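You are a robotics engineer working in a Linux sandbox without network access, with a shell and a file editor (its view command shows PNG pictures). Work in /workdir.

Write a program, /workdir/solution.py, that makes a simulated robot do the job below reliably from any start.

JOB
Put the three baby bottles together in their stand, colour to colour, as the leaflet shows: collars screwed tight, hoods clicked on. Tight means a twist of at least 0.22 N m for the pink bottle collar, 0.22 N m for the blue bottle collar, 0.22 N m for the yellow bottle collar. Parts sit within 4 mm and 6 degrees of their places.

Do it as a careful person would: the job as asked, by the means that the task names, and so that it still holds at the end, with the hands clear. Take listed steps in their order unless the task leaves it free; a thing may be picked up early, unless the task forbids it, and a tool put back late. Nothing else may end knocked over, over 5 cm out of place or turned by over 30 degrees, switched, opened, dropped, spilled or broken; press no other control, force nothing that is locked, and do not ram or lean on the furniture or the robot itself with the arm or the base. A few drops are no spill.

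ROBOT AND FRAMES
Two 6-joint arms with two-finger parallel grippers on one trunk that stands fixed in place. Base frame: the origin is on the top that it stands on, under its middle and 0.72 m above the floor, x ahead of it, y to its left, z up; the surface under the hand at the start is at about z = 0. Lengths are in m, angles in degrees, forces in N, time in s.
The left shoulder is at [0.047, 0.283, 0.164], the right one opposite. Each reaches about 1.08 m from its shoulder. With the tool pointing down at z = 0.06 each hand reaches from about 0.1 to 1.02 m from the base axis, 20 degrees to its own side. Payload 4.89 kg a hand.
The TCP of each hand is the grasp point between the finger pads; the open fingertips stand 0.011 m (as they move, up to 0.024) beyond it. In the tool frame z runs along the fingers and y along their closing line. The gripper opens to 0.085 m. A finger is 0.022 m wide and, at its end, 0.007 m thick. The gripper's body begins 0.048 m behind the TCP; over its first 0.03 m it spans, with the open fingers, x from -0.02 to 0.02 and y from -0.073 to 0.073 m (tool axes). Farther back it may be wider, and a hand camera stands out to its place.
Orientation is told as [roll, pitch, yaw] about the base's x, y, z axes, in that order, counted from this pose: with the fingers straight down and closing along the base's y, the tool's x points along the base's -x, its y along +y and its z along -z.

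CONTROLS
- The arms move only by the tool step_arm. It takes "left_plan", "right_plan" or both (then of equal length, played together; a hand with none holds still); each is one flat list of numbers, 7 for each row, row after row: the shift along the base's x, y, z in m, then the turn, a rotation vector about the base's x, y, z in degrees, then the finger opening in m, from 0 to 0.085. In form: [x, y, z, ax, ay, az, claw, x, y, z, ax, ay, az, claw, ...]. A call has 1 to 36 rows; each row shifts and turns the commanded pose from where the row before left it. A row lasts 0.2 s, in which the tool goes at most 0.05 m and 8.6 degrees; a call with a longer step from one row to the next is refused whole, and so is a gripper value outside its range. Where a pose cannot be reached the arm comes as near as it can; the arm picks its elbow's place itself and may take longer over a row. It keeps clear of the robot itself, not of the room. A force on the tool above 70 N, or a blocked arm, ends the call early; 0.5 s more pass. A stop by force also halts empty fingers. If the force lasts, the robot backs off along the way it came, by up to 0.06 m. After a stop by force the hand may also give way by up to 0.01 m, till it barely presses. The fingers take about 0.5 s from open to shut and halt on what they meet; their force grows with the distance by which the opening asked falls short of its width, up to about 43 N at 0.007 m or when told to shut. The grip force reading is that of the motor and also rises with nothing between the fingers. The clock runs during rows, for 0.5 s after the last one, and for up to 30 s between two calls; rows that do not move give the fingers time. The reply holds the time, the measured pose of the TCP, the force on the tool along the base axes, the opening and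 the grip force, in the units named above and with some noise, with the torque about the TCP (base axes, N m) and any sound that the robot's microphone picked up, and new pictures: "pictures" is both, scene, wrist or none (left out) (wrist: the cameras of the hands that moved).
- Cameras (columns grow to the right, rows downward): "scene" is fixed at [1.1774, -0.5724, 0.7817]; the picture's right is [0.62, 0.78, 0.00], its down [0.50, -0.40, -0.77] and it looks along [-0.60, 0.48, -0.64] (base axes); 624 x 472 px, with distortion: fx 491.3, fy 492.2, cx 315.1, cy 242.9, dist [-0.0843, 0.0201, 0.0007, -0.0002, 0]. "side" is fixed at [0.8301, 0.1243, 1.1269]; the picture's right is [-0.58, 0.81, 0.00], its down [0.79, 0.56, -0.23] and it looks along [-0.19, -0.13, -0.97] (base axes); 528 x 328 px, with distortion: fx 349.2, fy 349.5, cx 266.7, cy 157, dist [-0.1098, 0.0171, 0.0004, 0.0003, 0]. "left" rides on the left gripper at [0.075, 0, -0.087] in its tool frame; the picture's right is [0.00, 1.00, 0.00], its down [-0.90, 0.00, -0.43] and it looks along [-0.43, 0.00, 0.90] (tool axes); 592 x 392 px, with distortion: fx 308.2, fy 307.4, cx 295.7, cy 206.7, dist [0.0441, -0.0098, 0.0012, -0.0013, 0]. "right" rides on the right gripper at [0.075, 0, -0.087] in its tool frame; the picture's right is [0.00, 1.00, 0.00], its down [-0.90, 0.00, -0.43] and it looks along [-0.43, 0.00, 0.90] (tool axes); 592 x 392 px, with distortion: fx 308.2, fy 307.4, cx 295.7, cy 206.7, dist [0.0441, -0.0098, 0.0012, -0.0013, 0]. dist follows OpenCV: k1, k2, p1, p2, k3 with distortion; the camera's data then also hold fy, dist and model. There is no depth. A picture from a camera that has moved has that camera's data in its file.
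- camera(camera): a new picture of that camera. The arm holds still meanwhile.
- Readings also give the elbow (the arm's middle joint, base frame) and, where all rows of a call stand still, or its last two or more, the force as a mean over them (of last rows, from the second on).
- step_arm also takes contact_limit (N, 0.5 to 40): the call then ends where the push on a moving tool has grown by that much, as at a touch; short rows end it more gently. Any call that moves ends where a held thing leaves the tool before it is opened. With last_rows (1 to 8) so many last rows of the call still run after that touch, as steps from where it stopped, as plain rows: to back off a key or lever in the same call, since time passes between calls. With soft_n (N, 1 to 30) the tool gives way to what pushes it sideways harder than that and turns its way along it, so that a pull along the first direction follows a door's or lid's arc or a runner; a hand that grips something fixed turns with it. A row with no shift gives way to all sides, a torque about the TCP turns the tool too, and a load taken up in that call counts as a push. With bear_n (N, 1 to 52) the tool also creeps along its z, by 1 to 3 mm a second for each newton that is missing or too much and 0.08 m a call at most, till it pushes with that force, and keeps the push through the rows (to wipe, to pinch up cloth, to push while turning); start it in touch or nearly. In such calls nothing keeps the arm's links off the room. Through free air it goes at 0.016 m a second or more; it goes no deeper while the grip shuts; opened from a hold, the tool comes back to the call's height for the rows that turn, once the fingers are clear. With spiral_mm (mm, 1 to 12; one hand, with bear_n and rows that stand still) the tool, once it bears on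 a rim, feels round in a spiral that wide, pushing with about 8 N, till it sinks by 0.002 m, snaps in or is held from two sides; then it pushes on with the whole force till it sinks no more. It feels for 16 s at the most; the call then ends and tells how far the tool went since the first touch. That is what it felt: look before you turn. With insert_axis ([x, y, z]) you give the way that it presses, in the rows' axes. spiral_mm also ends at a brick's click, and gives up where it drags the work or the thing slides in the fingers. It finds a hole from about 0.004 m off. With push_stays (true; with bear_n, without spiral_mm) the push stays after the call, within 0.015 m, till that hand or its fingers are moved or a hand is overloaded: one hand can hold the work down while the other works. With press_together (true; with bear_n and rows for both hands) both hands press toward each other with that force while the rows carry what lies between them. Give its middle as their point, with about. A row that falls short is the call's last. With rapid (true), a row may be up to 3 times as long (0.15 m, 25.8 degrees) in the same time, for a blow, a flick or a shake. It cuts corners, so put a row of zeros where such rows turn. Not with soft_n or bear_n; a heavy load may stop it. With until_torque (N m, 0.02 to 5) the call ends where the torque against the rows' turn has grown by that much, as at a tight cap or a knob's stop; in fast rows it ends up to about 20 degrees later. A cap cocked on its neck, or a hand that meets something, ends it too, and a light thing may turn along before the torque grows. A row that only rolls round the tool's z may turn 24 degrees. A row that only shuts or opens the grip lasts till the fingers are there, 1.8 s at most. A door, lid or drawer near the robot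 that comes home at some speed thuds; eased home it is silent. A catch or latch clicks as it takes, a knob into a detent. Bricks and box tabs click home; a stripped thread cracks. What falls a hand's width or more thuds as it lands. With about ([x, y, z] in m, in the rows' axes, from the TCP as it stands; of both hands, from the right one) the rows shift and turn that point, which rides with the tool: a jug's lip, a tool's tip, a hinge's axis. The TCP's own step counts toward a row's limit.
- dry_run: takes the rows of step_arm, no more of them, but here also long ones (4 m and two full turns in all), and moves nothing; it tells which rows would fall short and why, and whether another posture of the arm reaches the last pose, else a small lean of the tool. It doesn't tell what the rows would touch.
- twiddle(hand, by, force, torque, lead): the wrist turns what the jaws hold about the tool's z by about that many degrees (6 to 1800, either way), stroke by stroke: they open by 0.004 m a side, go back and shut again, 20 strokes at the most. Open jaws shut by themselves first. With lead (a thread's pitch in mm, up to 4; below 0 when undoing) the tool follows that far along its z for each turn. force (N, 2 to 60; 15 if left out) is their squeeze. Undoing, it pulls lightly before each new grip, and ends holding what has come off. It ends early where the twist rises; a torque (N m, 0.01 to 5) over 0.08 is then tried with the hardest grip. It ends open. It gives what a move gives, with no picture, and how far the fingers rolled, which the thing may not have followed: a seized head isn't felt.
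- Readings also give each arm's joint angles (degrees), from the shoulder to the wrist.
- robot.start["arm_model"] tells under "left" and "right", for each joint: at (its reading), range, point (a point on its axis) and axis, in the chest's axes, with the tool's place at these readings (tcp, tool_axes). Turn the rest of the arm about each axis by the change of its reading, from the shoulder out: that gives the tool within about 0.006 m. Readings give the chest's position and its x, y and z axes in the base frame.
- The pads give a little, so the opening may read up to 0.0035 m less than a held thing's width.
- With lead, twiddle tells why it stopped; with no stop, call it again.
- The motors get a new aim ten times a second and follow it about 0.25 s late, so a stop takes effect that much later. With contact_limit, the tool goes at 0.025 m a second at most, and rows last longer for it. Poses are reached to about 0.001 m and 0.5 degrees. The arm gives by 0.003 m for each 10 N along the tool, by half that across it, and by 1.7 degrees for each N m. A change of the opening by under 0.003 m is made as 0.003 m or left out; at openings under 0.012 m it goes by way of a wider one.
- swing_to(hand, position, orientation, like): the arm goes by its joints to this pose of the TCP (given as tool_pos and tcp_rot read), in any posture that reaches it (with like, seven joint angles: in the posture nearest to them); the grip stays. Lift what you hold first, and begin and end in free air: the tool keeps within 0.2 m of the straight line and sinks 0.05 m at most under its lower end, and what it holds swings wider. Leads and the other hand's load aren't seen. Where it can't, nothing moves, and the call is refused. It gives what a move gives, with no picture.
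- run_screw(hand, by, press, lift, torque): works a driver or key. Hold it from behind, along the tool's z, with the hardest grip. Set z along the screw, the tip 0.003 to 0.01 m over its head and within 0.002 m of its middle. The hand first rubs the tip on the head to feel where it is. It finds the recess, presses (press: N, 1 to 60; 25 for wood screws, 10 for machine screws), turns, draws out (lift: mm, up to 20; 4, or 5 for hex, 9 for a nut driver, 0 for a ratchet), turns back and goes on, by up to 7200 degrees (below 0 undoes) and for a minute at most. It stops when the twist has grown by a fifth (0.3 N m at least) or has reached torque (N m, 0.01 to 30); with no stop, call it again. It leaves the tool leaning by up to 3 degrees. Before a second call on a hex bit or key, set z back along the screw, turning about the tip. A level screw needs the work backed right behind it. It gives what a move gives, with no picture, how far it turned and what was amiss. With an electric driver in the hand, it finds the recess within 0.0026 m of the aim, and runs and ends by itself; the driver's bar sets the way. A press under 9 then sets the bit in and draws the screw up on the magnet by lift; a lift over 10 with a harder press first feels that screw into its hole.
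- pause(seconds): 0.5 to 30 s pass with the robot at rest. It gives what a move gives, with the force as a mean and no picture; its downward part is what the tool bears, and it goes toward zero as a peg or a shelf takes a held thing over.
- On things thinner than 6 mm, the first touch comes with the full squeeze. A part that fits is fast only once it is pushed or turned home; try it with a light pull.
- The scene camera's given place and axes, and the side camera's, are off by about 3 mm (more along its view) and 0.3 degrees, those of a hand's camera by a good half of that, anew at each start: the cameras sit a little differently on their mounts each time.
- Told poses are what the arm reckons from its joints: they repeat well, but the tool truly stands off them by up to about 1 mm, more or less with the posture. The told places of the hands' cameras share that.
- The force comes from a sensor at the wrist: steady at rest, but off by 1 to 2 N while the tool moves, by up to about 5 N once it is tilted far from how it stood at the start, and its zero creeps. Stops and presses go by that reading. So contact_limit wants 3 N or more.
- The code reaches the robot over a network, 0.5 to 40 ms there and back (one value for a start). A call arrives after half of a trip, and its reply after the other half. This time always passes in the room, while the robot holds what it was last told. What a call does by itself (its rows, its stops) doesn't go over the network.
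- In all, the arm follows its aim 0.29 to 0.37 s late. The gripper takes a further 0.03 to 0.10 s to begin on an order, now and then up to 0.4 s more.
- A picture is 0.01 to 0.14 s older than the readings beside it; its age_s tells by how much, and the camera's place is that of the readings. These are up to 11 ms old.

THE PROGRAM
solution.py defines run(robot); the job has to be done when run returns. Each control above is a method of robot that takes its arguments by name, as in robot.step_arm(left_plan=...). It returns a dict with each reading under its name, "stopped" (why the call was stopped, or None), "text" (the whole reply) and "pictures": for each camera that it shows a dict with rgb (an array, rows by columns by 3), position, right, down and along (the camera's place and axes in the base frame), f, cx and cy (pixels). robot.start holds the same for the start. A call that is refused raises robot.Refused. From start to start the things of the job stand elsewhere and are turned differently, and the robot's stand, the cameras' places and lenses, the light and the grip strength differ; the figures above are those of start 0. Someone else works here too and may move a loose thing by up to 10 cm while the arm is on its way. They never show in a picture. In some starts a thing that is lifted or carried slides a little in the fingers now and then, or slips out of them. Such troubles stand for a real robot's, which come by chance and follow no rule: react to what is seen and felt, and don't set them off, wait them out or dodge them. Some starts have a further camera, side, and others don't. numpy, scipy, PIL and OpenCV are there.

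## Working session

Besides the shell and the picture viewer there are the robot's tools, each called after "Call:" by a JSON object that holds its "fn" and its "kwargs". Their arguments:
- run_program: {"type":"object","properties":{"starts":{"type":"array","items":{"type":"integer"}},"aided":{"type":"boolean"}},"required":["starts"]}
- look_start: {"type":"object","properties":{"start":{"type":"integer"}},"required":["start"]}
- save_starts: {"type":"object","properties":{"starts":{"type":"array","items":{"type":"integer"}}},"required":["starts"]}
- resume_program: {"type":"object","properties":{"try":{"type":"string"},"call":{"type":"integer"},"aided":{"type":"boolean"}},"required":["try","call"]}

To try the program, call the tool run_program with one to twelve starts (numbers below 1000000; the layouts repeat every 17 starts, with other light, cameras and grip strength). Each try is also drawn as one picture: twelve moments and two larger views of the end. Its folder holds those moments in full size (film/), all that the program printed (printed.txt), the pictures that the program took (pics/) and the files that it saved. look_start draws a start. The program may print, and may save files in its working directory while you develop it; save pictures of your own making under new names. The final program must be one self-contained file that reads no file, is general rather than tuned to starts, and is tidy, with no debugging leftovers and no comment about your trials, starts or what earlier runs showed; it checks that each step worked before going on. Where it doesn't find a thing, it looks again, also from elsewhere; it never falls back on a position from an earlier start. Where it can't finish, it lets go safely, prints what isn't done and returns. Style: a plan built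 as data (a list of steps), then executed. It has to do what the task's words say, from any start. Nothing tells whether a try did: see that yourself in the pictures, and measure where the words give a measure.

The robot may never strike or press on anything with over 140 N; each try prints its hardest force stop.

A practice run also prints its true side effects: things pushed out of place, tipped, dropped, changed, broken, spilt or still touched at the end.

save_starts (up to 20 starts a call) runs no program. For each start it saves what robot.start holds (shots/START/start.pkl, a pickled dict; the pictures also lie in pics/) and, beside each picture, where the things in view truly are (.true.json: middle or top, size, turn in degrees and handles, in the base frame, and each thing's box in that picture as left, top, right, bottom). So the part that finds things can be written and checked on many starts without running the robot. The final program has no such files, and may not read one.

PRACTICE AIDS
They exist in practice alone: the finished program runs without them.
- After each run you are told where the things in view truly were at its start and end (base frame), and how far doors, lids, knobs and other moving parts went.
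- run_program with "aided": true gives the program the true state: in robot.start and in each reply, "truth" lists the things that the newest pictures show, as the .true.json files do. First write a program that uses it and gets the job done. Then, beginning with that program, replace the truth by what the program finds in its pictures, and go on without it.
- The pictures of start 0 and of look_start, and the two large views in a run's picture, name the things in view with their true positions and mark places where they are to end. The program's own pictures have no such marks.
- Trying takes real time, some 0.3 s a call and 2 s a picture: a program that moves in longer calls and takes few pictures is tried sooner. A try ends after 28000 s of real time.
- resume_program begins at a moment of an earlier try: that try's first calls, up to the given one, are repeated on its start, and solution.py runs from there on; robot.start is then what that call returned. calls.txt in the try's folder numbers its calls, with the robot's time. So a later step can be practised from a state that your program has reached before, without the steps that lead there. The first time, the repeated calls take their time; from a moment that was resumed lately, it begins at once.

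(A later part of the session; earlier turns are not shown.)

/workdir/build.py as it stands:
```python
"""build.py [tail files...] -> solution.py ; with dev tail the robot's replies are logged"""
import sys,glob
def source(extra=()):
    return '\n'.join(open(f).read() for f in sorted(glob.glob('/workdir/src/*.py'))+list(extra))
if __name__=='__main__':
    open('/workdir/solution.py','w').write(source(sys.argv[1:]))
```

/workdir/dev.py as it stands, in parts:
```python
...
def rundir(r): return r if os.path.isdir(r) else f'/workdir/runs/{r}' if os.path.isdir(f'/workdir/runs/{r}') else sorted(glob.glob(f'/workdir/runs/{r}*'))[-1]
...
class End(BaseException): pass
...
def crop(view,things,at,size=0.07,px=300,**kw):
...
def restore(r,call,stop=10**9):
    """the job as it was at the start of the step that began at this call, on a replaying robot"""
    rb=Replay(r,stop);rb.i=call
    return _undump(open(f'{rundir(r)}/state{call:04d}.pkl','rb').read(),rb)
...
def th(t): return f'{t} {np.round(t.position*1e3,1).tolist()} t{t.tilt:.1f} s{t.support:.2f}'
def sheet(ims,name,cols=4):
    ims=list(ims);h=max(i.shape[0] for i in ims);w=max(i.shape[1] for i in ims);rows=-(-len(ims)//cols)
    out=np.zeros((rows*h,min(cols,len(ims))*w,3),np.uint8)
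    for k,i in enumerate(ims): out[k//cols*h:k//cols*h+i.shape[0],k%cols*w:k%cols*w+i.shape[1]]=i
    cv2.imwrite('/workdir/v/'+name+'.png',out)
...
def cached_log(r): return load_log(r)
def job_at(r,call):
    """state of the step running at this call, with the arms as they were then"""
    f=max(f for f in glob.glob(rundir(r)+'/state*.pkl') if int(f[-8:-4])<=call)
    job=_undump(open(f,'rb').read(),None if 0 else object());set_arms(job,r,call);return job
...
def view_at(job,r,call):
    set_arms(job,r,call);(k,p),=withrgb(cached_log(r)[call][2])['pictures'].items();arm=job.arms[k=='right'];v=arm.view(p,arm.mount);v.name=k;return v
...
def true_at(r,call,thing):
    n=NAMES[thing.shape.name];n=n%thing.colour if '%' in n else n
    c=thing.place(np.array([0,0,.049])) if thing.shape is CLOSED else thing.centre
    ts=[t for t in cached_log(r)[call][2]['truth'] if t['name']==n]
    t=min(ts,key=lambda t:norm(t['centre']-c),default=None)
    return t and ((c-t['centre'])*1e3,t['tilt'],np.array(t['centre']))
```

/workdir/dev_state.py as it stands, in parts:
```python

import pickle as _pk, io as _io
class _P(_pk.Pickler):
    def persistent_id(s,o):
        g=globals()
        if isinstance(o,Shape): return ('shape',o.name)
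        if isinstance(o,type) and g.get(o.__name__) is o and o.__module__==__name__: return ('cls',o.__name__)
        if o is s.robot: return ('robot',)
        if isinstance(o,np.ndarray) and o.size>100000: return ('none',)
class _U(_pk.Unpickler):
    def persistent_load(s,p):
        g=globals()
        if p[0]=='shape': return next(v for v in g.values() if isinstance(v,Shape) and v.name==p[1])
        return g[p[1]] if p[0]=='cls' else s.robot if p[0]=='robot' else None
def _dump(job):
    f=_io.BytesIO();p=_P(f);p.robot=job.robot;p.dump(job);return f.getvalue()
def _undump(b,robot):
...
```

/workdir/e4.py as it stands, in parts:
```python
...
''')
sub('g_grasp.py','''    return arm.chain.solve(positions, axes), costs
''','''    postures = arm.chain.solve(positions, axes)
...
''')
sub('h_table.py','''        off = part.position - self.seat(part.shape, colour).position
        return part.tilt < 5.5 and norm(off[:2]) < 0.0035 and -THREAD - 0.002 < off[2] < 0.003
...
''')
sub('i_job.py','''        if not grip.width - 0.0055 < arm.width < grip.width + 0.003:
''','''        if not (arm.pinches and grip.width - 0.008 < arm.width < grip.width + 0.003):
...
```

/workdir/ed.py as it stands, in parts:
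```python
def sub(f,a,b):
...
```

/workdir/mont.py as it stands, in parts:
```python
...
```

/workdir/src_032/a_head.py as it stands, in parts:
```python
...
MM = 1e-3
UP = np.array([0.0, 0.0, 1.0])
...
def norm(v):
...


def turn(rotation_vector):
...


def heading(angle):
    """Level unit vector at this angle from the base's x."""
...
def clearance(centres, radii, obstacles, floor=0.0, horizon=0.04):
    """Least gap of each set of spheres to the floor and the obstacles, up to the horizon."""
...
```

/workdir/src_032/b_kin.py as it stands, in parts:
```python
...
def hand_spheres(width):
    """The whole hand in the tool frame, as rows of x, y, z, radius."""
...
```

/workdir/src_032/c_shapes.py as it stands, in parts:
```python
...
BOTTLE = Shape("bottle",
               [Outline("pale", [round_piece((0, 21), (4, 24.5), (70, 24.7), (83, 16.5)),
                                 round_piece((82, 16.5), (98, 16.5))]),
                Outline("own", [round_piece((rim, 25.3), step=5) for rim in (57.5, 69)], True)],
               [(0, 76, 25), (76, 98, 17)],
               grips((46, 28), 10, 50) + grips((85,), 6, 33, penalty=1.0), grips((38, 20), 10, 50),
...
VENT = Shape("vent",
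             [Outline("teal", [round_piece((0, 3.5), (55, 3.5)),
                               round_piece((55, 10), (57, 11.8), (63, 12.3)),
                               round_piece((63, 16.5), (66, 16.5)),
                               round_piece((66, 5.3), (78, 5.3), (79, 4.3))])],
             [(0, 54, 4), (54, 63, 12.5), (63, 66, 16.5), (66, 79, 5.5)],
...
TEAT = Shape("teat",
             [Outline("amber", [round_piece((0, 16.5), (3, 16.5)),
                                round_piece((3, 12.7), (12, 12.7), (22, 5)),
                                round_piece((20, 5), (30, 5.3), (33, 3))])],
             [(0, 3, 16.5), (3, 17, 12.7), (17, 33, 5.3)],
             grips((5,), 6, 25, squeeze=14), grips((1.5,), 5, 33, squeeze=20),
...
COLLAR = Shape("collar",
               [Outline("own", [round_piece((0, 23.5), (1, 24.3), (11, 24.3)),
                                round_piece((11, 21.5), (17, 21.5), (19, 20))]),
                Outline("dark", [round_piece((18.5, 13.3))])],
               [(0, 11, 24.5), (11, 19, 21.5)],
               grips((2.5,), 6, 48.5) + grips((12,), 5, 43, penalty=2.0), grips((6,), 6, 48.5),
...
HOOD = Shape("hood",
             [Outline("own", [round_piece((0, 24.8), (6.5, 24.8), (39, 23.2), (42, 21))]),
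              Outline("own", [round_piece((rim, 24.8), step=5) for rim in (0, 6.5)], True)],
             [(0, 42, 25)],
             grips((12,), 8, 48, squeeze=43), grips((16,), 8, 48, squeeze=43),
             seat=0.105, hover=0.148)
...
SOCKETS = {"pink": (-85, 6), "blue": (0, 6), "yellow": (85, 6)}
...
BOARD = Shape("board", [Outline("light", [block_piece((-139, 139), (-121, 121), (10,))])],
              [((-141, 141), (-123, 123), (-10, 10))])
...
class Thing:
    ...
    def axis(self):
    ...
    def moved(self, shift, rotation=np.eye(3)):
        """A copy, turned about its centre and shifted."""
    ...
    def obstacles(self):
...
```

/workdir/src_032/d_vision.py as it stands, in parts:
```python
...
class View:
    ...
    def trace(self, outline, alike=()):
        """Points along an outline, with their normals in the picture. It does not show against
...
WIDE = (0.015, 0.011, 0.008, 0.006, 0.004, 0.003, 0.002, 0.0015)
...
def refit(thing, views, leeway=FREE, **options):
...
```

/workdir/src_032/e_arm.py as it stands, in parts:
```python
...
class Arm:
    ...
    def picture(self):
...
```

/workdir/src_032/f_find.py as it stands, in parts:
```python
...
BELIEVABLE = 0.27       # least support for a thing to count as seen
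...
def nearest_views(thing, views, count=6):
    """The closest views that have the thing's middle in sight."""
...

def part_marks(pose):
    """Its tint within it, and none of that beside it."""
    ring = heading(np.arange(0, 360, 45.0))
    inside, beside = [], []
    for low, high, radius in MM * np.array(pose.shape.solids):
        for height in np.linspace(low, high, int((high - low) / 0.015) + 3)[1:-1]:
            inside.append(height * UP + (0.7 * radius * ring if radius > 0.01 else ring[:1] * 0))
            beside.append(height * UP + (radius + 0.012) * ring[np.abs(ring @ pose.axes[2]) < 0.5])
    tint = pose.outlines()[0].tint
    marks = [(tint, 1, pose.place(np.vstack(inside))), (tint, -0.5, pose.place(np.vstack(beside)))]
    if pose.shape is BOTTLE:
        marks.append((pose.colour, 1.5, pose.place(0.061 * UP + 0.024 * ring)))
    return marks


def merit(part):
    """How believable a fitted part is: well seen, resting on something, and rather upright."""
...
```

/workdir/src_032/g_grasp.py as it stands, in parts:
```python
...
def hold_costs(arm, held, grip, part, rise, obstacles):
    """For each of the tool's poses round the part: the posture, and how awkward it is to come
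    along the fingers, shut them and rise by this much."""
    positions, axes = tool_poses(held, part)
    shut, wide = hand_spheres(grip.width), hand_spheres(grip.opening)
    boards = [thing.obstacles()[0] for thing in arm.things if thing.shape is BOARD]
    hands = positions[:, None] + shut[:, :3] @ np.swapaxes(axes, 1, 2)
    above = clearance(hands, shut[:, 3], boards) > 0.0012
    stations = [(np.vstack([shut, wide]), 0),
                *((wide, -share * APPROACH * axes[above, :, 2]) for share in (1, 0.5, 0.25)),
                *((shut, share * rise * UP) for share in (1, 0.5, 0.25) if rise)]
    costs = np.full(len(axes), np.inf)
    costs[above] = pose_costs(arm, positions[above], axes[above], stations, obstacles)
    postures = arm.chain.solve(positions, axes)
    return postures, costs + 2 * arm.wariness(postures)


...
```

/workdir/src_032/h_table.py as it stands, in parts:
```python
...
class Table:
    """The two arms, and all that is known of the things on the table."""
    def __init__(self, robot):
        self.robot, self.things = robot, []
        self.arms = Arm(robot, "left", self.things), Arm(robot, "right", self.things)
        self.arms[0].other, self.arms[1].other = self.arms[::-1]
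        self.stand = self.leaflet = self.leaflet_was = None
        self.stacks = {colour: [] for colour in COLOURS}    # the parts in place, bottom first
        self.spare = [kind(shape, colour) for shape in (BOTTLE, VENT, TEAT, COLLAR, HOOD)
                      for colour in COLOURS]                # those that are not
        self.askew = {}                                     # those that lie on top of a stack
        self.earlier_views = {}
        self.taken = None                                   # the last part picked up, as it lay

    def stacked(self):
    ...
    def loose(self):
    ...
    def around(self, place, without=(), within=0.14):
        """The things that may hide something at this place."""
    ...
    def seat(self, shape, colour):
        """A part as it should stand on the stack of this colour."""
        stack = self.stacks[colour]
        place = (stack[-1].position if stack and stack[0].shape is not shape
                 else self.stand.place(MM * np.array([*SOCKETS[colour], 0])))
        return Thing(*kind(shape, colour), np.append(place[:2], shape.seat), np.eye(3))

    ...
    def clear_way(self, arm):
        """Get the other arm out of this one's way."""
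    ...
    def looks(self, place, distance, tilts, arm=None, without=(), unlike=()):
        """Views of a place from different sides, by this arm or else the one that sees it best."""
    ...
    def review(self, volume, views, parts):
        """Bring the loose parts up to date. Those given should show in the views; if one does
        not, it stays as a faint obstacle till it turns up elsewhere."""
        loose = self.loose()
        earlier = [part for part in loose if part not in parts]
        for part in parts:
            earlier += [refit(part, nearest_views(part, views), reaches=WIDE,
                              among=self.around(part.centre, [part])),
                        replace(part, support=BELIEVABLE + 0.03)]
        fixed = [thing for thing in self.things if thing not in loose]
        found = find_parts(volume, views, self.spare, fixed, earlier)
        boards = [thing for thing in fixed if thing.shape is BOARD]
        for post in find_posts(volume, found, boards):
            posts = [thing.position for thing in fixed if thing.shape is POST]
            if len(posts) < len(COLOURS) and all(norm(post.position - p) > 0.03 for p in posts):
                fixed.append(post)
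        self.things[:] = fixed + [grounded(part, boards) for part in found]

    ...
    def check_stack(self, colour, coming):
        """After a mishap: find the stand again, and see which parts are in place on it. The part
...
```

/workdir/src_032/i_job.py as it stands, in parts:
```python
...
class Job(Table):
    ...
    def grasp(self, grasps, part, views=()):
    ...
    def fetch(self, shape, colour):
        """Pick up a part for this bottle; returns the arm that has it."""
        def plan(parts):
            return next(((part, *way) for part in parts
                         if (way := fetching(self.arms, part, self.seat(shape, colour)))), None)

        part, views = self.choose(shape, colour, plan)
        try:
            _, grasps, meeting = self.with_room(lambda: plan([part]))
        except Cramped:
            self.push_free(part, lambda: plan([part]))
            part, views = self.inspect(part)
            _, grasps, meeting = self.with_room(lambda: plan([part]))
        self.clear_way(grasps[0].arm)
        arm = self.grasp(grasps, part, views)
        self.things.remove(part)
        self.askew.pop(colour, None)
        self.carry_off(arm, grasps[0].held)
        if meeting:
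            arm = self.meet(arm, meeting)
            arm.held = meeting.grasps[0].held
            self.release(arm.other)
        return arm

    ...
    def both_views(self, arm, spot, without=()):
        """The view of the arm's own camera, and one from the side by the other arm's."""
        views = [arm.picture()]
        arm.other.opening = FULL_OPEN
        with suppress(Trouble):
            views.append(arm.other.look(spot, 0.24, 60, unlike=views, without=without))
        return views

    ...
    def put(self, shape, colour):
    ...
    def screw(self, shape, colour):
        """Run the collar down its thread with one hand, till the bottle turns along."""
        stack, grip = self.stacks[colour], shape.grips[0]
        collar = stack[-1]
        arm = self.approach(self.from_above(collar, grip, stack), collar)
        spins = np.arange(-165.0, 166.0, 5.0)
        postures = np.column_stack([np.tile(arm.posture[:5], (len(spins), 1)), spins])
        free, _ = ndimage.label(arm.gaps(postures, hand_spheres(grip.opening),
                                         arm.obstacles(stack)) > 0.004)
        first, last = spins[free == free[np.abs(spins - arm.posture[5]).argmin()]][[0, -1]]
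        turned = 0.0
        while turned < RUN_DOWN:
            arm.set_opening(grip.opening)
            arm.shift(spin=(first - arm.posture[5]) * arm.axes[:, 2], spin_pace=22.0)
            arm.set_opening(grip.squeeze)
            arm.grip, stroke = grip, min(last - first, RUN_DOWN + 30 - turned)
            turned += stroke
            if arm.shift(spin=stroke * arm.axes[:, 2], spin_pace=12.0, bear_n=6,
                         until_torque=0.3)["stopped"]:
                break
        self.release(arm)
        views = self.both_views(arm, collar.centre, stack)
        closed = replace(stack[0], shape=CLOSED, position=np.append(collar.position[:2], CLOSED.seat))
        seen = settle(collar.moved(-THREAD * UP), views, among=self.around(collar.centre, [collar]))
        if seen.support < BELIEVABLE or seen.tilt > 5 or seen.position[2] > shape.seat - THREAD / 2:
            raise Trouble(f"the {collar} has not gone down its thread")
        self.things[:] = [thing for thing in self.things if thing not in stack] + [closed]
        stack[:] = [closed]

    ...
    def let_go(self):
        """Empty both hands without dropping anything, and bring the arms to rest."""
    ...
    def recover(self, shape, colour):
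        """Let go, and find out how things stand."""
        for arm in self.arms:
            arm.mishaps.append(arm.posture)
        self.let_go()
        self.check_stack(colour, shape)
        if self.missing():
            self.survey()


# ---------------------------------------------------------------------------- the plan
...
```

View /workdir/v/a.png

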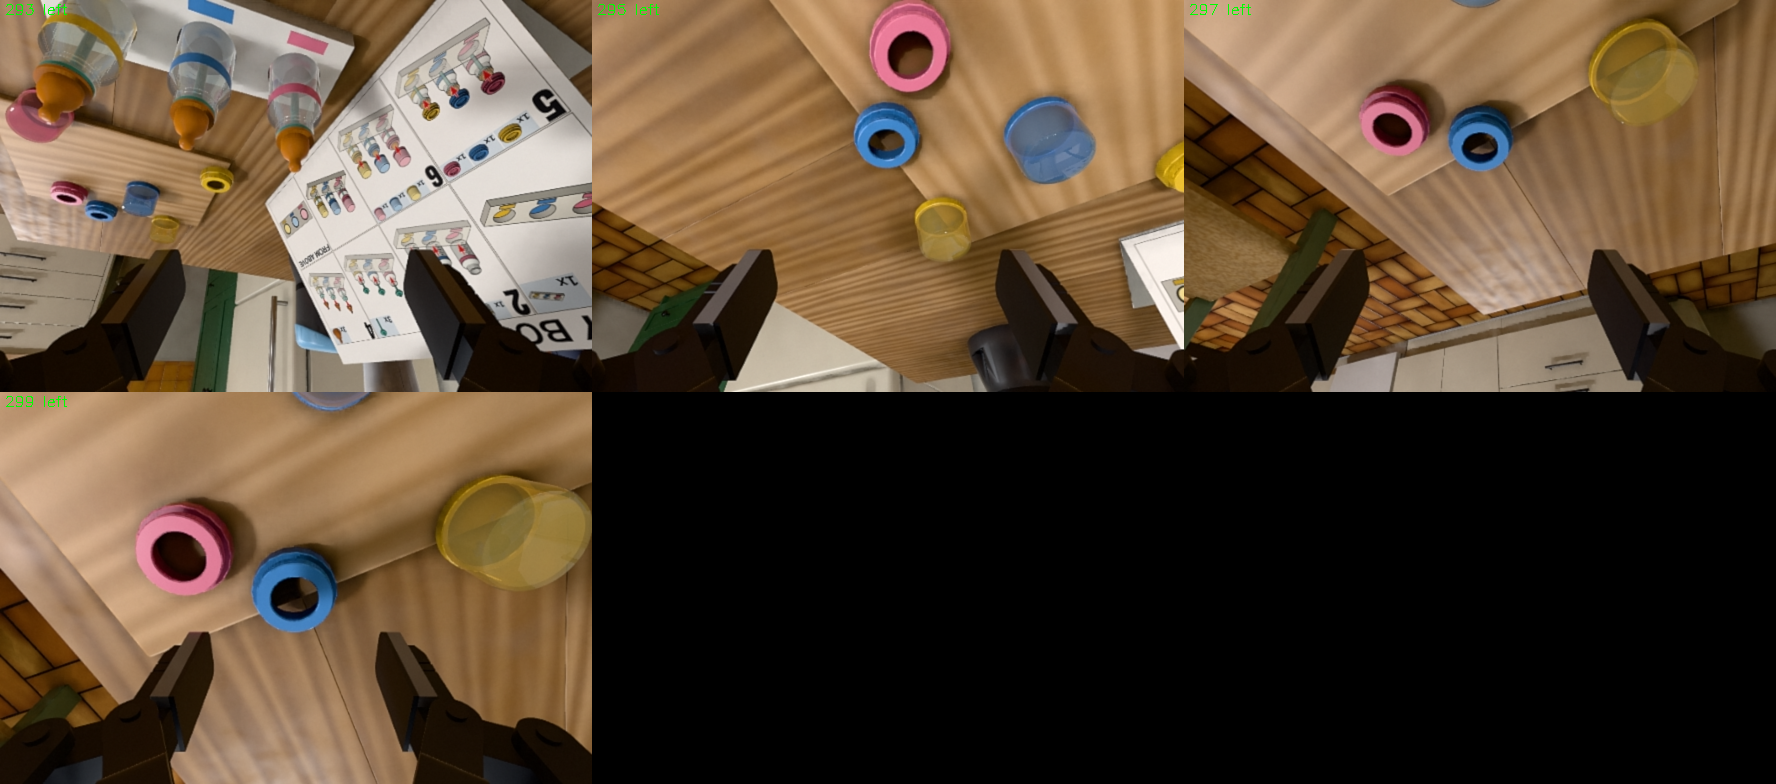

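```bash
cd /workdir && awk '/^\[1[789][0-9]\] > put teat/,/^\[240\]/' runs/032_start13/trace.txt | cut -c1-200 | head -60
```

```text
[184] > put teat blue
[184] > inspect teat right
    = teat [332.4, -231.8, 8.5] t13.6 s0.54
[188] > grasp teat
      fit approach 1 teat [330.5, -229.8, 15.5] t15.0 s0.44 d[-0.7, 2.4, 6.9]
      fit approach 3 teat [332.5, -232.0, 6.5] t13.6 s0.52 d[0.1, -0.2, -2.1]
      fit approach 3 teat [332.5, -232.1, 6.4] t13.6 s0.54 d[0.2, -0.3, -2.1]
      fit approach 3 teat [332.4, -232.1, 5.9] t14.3 s0.55 d[0.4, -0.3, -2.7]
      fit approach 3 teat [332.6, -232.2, 5.9] t13.3 s0.55 d[0.6, -0.2, -2.7]
    = ('right', 0.0175, 'slant', 0, 'h5 cost1.7', 'teat [332.5, -232.0, 6.5] t13.6 s0.52')
[195] > align right blue
      fit refit_load 1 teat [387.1, 79.1, 147.5] t0.1 s0.56 d[0.3, -0.1, 1.0]
      fit refit_load 1 teat [386.5, 79.5, 149.7] t0.1 s0.54 d[-0.4, 0.3, 3.2]
      fit refit_load 1 teat [387.6, 78.9, 147.2] t3.0 s0.62 d[-0.1, -0.0, 0.7]
      fit refit_load 1 teat [386.3, 79.4, 149.1] t2.0 s0.53 d[0.0, 0.1, 2.6]
      fit follow_stand 1 stand [390.6, 76.0, 0.0] t0.2 s0.52 d[-0.0, -0.2, 0.0]
      fit refit_stacked 1 vent [387.2, 77.9, 39.0] t0.0 s0.65 d[0.4, -0.4, 0.0]
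[197] > lower right teat
    = False 3.1
[201] > align right blue
      fit refit_load 1 teat [382.8, 76.1, 134.5] t0.2 s0.54 d[-2.6, 0.9, 6.2]
      fit refit_load 1 teat [382.8, 76.1, 134.6] t0.2 s0.54 d[-2.7, 1.0, 6.3]
      fit refit_load 1 teat [382.6, 76.2, 133.4] t3.9 s0.53 d[-1.7, 0.6, 5.0]
      fit refit_load 1 teat [382.6, 76.2, 133.7] t3.6 s0.55 d[-1.8, 0.7, 5.3]
      fit follow_stand 1 stand [390.9, 76.4, 0.0] t0.2 s0.52 d[0.2, 0.4, 0.0]
      fit refit_stacked 1 vent [387.2, 78.6, 39.0] t0.0 s0.71 d[-0.3, 0.3, 0.0]
      fit refit_load 1 teat [386.1, 78.9, 135.1] t0.2 s0.57 d[-1.6, 0.6, 2.7]
      fit refit_load 1 teat [386.1, 78.9, 135.1] t0.2 s0.57 d[-1.6, 0.6, 2.7]
      fit refit_load 1 teat [386.3, 78.8, 134.6] t0.5 s0.53 d[-1.2, 0.4, 2.2]
      fit refit_load 1 teat [385.7, 79.0, 136.9] t2.4 s0.55 d[-2.6, 0.9, 4.4]
      fit follow_stand 1 stand [390.8, 76.1, 0.0] t0.2 s0.53 d[-0.1, -0.3, 0.0]
      fit refit_stacked 1 vent [386.9, 78.4, 39.0] t0.0 s0.70 d[-0.2, 0.0, 0.0]
[205] > lower right teat
    = False 20.4
[209] > align right blue
      fit refit_load 1 teat [387.1, 76.8, 131.2] t0.3 s0.58 d[-0.3, 0.1, 1.8]
      fit refit_load 1 teat [387.1, 76.7, 131.1] t0.3 s0.59 d[-0.3, 0.1, 1.7]
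      fit refit_load 1 teat [386.9, 76.8, 132.9] t3.2 s0.56 d[-1.5, 0.5, 3.6]
      fit refit_load 1 teat [386.9, 76.8, 132.9] t3.2 s0.57 d[-1.5, 0.5, 3.6]
      fit follow_stand 1 stand [391.1, 75.9, 0.0] t0.2 s0.55 d[0.3, -0.2, 0.0]
      fit refit_stacked 1 vent [387.9, 77.9, 39.0] t0.0 s0.77 d[0.8, -0.2, 0.0]
[211] > lower right teat
    = False 22.4
[215] !! put the teat does not go into its place
[215] > recover teat blue
[215] > let_go
[217] > set_down right
[222] > check_stack blue teat
      fit follow_stand 3 stand [390.7, 74.5, -0.0] t0.2 s0.77 d[-0.4, -1.4, -0.0]
      fit check_stack 3 teat [391.1, 69.0, 114.7] t0.0 s0.01 d[3.5, -7.6, 8.7]
      fit check_stack 3 teat [399.9, 81.4, 110.9] t0.0 s0.03 d[12.3, 4.8, 4.9]
      fit check_stack 3 teat [393.9, 75.1, 110.0] t13.1 s0.02 d[2.6, -0.8, 3.5]
      fit check_stack 3 teat [393.1, 89.9, 124.2] t38.2 s0.08 d[7.1, 3.2, 14.6]
      fit check_stack 3 vent [386.9, 76.8, 40.6] t0.1 s0.79 d[-0.7, 0.2, 1.6]
      fit check_stack 3 vent [386.8, 76.8, 40.5] t0.1 s0.80 d[-0.7, 0.2, 1.5]
      fit check_stack 3 vent [387.8, 77.8, 40.5] t1.3 s0.78 d[-0.4, 0.6, 1.5]
      fit check_stack 3 vent [387.8, 77.8, 40.5] t1.3 s0.80 d[-0.3, 0.6, 1.5]
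    = (['blue bottle', 'vent'], [])
[228] > put teat yellow
[228] > inspect teat left
```

```bash
cd /workdir && cat > t44.py <<'EOF'
from dev import *
r='032_start13'
j=job_at(r,186)
cs=[i for i,c in enumerate(cached_log(r)) if 184<i<=190 and c[2]['pictures']]
vs=[view_at(j,r,c) for c in cs]
p=min((t for t in j.things if t.shape is TEAT),key=lambda t:norm(t.centre-[.332,-.232,.02]))
print(th(p),true_at(r,cs[0],p))
g=refit(p,vs,reaches=WIDE);print(th(g))
best=[]
for yaw in range(0,360,45):
  for tilt in (30,):
    q=Thing(TEAT,'',np.zeros(3),turn(yaw*UP)@turn([0,tilt,0]));q=q.moved(g.centre-q.centre)
    f=refit(q,vs,reaches=WIDE);print(yaw,th(f),f.axis.round(2));best.append(f)
b=max(best,key=lambda f:f.support)
sheet([crop(v,[g,b],g.centre,0.035,450) for v in vs],'a',3)
EOF
python3 t44.py
```

```text
teat [330.8, -230.3, 8.9] t16.5 s0.50 (array([-2.4473,  4.8513,  2.7109]), 25, array([ 0.337, -0.238,  0.022]))
teat [332.3, -232.0, 5.9] t14.7 s0.53
0 teat [332.6, -232.4, 6.0] t12.9 s0.54 [ 0.14 -0.17  0.97]
45 teat [332.5, -232.1, 5.9] t13.8 s0.53 [ 0.12 -0.2   0.97]
90 teat [332.0, -236.5, 4.3] t24.1 s0.46 [-0.05  0.41  0.91]
135 teat [335.4, -237.7, 4.8] t28.9 s0.46 [-0.19  0.44  0.88]
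180 teat [336.0, -233.2, 3.0] t34.8 s0.36 [-0.57  0.04  0.82]
225 teat [332.4, -232.1, 5.9] t14.5 s0.53 [ 0.13 -0.21  0.97]
270 teat [332.3, -231.7, 6.8] t26.0 s0.69 [ 0.3  -0.32  0.9 ]
315 teat [332.3, -231.7, 6.8] t25.9 s0.68 [ 0.3  -0.32  0.9 ]
```

View /workdir/v/a.png

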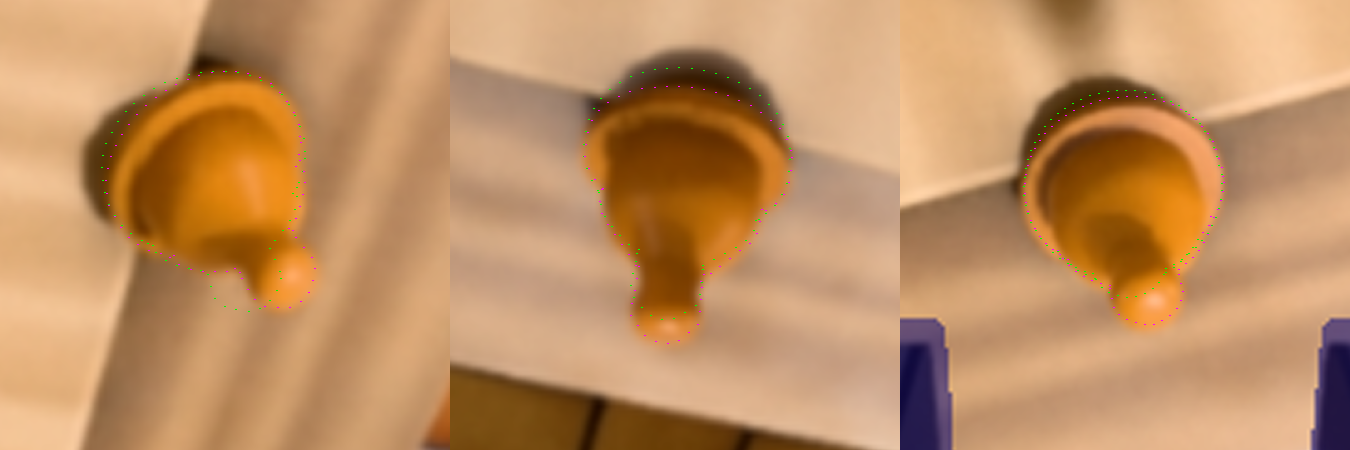

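```bash
cd /workdir && cat > t45.py <<'EOF'
from dev import *
def tilted_starts(part,views,among):
    return [refit(part.moved(0,turn(20*heading(a))),views,reaches=WIDE,among=among) for a in np.arange(0,360,60.)]
_i=Table.inspect
def inspect(self,part,arm=None):
    part,views=_i(self,part,arm)
    t0=time.time();fs=tilted_starts(part,views,self.around(part.centre,[part]));b=max(fs,key=merit)
    a,c=true_at(R,self.robot.i,part),true_at(R,self.robot.i,b)
    if a is not None: print(R,self.robot.i,str(part).replace(' ','_'),'true',a[1],'| was t%.1f e%.1f m%.2f'%(part.tilt,norm(a[0]),merit(part)),'| new t%.1f e%.1f m%.2f'%(b.tilt,norm(c[0]),merit(b)),'gain %.3f'%(merit(b)-merit(part)),'%.1fs'%(time.time()-t0),flush=True)
    raise End('done')
Table.inspect=inspect
for R in sys.argv[1:]:
    for l in open(rundir(R)+'/trace.txt'):
        w=l.split()
        if len(w)>3 and w[2]=='put' and w[1]=='>' and w[3]!='closed':
            call=int(w[0][1:-1])
            if not os.path.exists(f'{rundir(R)}/state{call:04d}.pkl'): continue
            j=restore(R,call)
            try: j.put({'bottle':BOTTLE,'vent':VENT,'teat':TEAT,'collar':COLLAR,'hood':HOOD}[w[3]],w[4])
            except (End,Trouble) as e:
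                if str(e)!='done': print(R,call,'ended',e)
EOF
(python3 t45.py 032_start{13,1,22,25,26,27} > /tmp/a.txt 2>&1 &  python3 t45.py 032_start{28,31,32,33,34,36} > /tmp/b.txt 2>&1; wait); cat /tmp/a.txt /tmp/b.txt | wc -l; cat /tmp/a.txt /tmp/b.txt | awk '{for(i=1;i<=NF;i++) if($i=="gain" && $(i+1)>0.02) print}'; grep -h ended /tmp/a.txt /tmp/b.txt | head
```

```text
193
032_start13 188 teat true 25 | was t13.6 e4.7 m0.53 | new t26.0 e1.1 m0.77 gain 0.232 0.1s
032_start33 170 vent true 70 | was t69.9 e1.5 m0.77 | new t70.0 e0.9 m0.79 gain 0.022 0.1s
032_start33 546 yellow_hood true 0 | was t1.7 e1.2 m0.60 | new t0.5 e1.6 m0.62 gain 0.022 0.1s
```

```bash
cd /workdir && cat /tmp/a.txt /tmp/b.txt | awk '{t=$5; w=substr($8,2); e=substr($9,2); d=t-w; if(d<0)d=-d; if (d>4 || e>2.5) print}'; cat /tmp/a.txt /tmp/b.txt | awk '{print substr($10,2), $3}' | sort -n | head -8
```

```text
032_start13 65 blue_bottle true 0 | was t1.3 e2.6 m0.69 | new t1.3 e2.6 m0.70 gain 0.003 0.2s
032_start13 188 teat true 25 | was t13.6 e4.7 m0.53 | new t26.0 e1.1 m0.77 gain 0.232 0.1s
032_start13 232 teat true 24 | was t94.4 e8.5 m0.53 | new t94.0 e10.5 m0.54 gain 0.017 0.1s
032_start13 499 pink_hood true 0 | was t4.7 e2.2 m0.74 | new t4.6 e1.9 m0.75 gain 0.011 0.2s
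032_start25 55 pink_bottle true 90 | was t89.9 e2.7 m0.69 | new t89.8 e2.6 m0.70 gain 0.006 0.3s
032_start25 506 pink_hood true 0 | was t5.8 e3.4 m0.52 | new t4.8 e2.3 m0.53 gain 0.003 0.2s
032_start32 507 yellow_hood true 0 | was t11.6 e4.9 m0.51 | new t11.0 e2.3 m0.51 gain 0.005 0.2s
032_start33 86 yellow_bottle true 0 | was t1.3 e3.1 m0.54 | new t1.3 e3.1 m0.55 gain 0.009 0.3s
0.40 pink_bottle
0.44 pink_bottle
0.45 pink_bottle
0.51 yellow_hood
0.52 pink_bottle
0.52 pink_hood
0.52 teat
0.53 teat
```

```bash
cd /workdir && cat > t44.py <<'EOF'
from dev import *
r='032_start13'
j=job_at(r,230)
cs=[i for i,c in enumerate(cached_log(r)) if 228<i<=235 and c[2]['pictures']]
vs=[view_at(j,r,c) for c in cs]
print([th(t) for t in j.things if t.shape is TEAT],[(t['centre'],t['tilt']) for t in cached_log(r)[232][2]['truth'] if 'teat' in t['name']])
l=[l for l in open(rundir(r)+'/trace.txt')];k=[i for i,x in enumerate(l) if x.startswith('[228] > inspect')][0];print(''.join(l[k:k+10]))
c=np.array([t['centre'] for t in cached_log(r)[232][2]['truth'] if 'teat' in t['name']])
p=min((t for t in j.things if t.shape is TEAT and t.position[2]<.05),key=lambda t:norm(t.centre-vs[0].position))
best=[]
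for yaw in range(0,360,60):
  for tilt in (25,100):
    q=Thing(TEAT,'',np.zeros(3),turn(yaw*UP)@turn([0,tilt,0]));q=q.moved(p.centre-q.centre)
    f=refit(q,vs[:2],reaches=WIDE);print(yaw,tilt,th(f),f.axis.round(2),round(merit(f),2));best.append(f)
b=max(best,key=lambda f:f.support)
sheet([crop(v,[refit(p,vs[:2],reaches=WIDE),b],p.centre,0.035,450) for v in vs],'a',3)
EOF
python3 t44.py
```

```text
['teat [326.2, 18.0, 106.1] t0.0 s0.75', 'teat [176.9, -265.2, 7.0] t25.2 s0.71', 'teat [332.9, -231.8, 18.9] t13.8 s0.37'] [([0.173, -0.27, 0.022], 25), ([0.327, 0.019, 0.123], 0), ([0.339, -0.236, 0.022], 24)]
[228] > inspect teat left
    = teat [331.0, -227.7, 16.6] t94.4 s0.55
[233] > grasp teat
      fit approach 1 teat [326.9, -232.9, 20.9] t104.3 s0.31 d[-2.5, -3.1, 1.5]
      fit approach 3 teat [331.3, -228.1, 13.7] t94.4 s0.36 d[0.3, -0.3, -2.9]
      fit approach 3 teat [331.9, -229.0, 11.8] t94.4 s0.37 d[0.9, -1.3, -4.8]
      fit approach 3 teat [331.3, -228.2, 14.1] t95.9 s0.39 d[0.3, -0.4, -2.9]
      fit approach 3 teat [331.8, -229.1, 13.1] t98.5 s0.39 d[0.7, -1.2, -4.7]
[237] !! grasp the fingers met something on their way to the teat
[237] !! put the fingers met something on their way to the teat

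0 25 teat [332.5, -231.0, 9.5] t12.7 s0.47 [ 0.16 -0.15  0.98] 0.46
0 100 teat [321.6, -235.1, 32.8] t91.9 s0.19 [ 1.   -0.02 -0.03] 0.15
60 25 teat [332.6, -231.3, 10.2] t10.7 s0.47 [ 0.15 -0.11  0.98] 0.46
60 100 teat [332.0, -240.2, 19.3] t121.3 s0.34 [ 0.51  0.68 -0.52] 0.31
120 25 teat [333.6, -235.2, 7.7] t24.5 s0.33 [-0.32  0.26  0.91] 0.33
120 100 teat [335.9, -245.1, 32.3] t114.7 s0.27 [-0.58  0.7  -0.42] 0.23
180 25 teat [334.3, -234.9, 5.0] t19.0 s0.40 [-0.3   0.12  0.95] 0.4
180 100 teat [344.9, -235.0, 17.2] t97.3 s0.40 [-0.99 -0.02 -0.13] 0.38
240 25 teat [332.5, -231.0, 9.6] t13.1 s0.46 [ 0.16 -0.16  0.97] 0.46
240 100 teat [336.4, -229.4, 18.2] t131.2 s0.38 [-0.54 -0.52 -0.66] 0.31
300 25 teat [332.8, -230.8, 9.8] t26.1 s0.59 [ 0.3  -0.32  0.9 ] 0.59
300 100 teat [330.9, -227.8, 15.0] t94.6 s0.55 [ 0.59 -0.8  -0.08] 0.53
```

View /workdir/v/a.png

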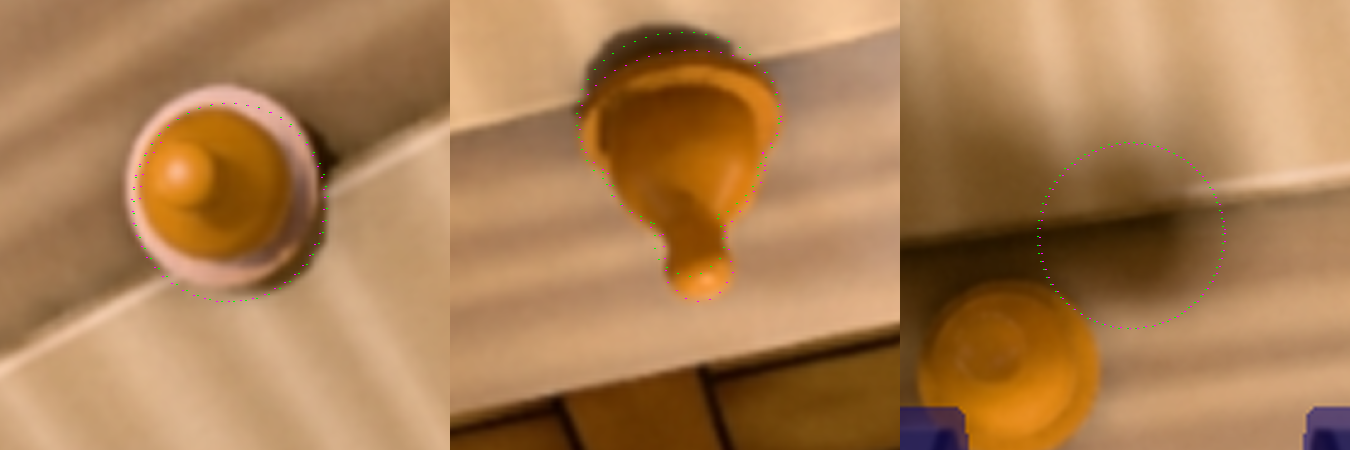

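```bash
cd /workdir && cat > /tmp/e.py <<'EOF'
from ed import sub
sub('g_grasp.py','''    shut, wide = hand_spheres(grip.width), hand_spheres(grip.opening)
    boards = [thing.obstacles()[0] for thing in arm.things if thing.shape is BOARD]
    hands = positions[:, None] + shut[:, :3] @ np.swapaxes(axes, 1, 2)
    above = clearance(hands, shut[:, 3], boards) > 0.0012
    stations = [(np.vstack([shut, wide]), 0),
''','''    shut, wide = hand_spheres(grip.width), hand_spheres(grip.opening)
    both = np.vstack([shut, wide])
    boards = [thing.obstacles()[0] for thing in arm.things if thing.shape is BOARD]
    hands = positions[:, None] + both[:, :3] @ np.swapaxes(axes, 1, 2)
    above = clearance(hands, both[:, 3], boards) > 0.0012
    stations = [(both, 0),
''')
sub('f_find.py','''def part_marks(pose):''','''def leaning_poses(part):
    """A part as it would stand on a board's edge, leaning in any direction."""
    return [part.moved(0, turn(25 * heading(way)) @ part.axes.T) for way in range(0, 360, 60)]


def part_marks(pose):''')
sub('h_table.py','''            earlier += [refit(part, nearest_views(part, views), reaches=WIDE,
                              among=self.around(part.centre, [part])),
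                        replace(part, support=BELIEVABLE + 0.03)]
''','''            near, among = nearest_views(part, views), self.around(part.centre, [part])
            earlier += [refit(guess, near, reaches=WIDE, among=among)
                        for guess in (part, *leaning_poses(part))]
            earlier.append(replace(part, support=BELIEVABLE + 0.03))
''')
sub('h_table.py','''        """A part as it should stand on the stack of this colour."""
        stack = self.stacks[colour]
        place = (stack[-1].position if stack and stack[0].shape is not shape
                 else self.stand.place(MM * np.array([*SOCKETS[colour], 0])))
''','''        """A part as it should stand on the stack of this colour. A collar has to pass both the
        teat and the neck, in which the vent sits."""
        stack = self.stacks[colour]
        place = self.stand.place(MM * np.array([*SOCKETS[colour], 0]))
        if stack and stack[0].shape is not shape:
            place = np.mean([part.position for part in stack[-2 if shape is COLLAR else -1:]], 0)
''')
sub('h_table.py','''        self.taken = None                                   # the last part picked up, as it lay
''','''        self.sought = None                                  # the last part reached for
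        self.taken = None                                   # the last part picked up, as it lay
''')
sub('i_job.py','''        self.clear_way(grasps[0].arm)
        arm = self.grasp(grasps, part, views)
        self.things.remove(part)
''','''        self.clear_way(grasps[0].arm)
        self.sought = part
        arm = self.grasp(grasps, part, views)
        self.things.remove(part)
''')
sub('i_job.py','''        self.let_go()
        self.check_stack(colour, shape)
''','''        self.let_go()
        if self.sought in self.loose():
            with suppress(Trouble):
                self.inspect(self.sought)
        self.check_stack(colour, shape)
''')
sub('i_job.py','''        views = self.both_views(arm, collar.centre, stack)
        closed =''','''        views = [arm.picture()]
        views += self.looks(collar.centre, 0.24, (60,), without=stack, unlike=views)
        closed =''')
EOF
python3 /tmp/e.py && sh mk.sh && (timeout 570 python3 t17.py 0 1 2 3 4 5 6 7 8 > /tmp/a.txt 2>&1 &  timeout 570 python3 t17.py 9 10 11 12 13 14 15 16 > /tmp/b.txt 2>&1; wait); cat /tmp/a.txt /tmp/b.txt
```

```text
0 b91@0.44,-0.50:over:0.5 v79@0.50,-0.27:over:1.0 [l2.4] [l^1.3] c16@0.66,0.28:shift35:6.7 [l^1.1] worst 8s
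1 v79@0.49,-0.38:shift35:4.4 [l2.4] [l^0.7] [r2.4] worst 10s
2 [l2.4] [l^0.7] [r2.7] worst 8s
3 b90@0.39,-0.49:over:0.8 v88@0.54,-0.43:over:1.0 [r3.3] [r3.3] [l^0.8] worst 7s
4 b91@0.30,-0.38:over:0.9 b91@0.42,-0.59:shift35:3.0 [l2.3] [l2.4] [l2.7] worst 6s
5 [l3.1] [l^0.7] [r2.3] worst 7s
6 v79@0.54,-0.40:8.8 [l2.4] c0@0.61,0.40:shift35:3.1 [l3.3] [l2.5] worst 2s
7 b90@0.32,-0.21:over:0.2 v0@0.58,-0.44:shift35:2.5 [l2.4] [l^0.7] [r2.4] worst 10s
8 b90@0.55,-0.49:shift35:over:0.8 b90@0.33,-0.12:over:2.3 v79@0.48,-0.32:over:0.8 [l2.4] [l^0.8] [r2.3] worst 8s
9 v70@0.55,-0.45:over:0.2 [l2.4] [l3.6] [l^0.7] worst 4s
10 v79@0.49,-0.28:8.1 [l2.4] [l^0.8] [l^1.7] worst 8s
11 [l2.4] [l^0.8] [l^1.5] worst 10s
12 v79@0.45,-0.17:NONE [l2.4] [l^0.7] [l^1.3] worst 10s
13 [l2.4] [l3.3] [l2.5] worst 3s
14 [l3.0] [l^0.8] [l2.4] worst 7s
15 [l2.4] [l^0.8] [l2.5] worst 5s
16 [l2.4] [l2.9] [l2.9] worst 5s
```

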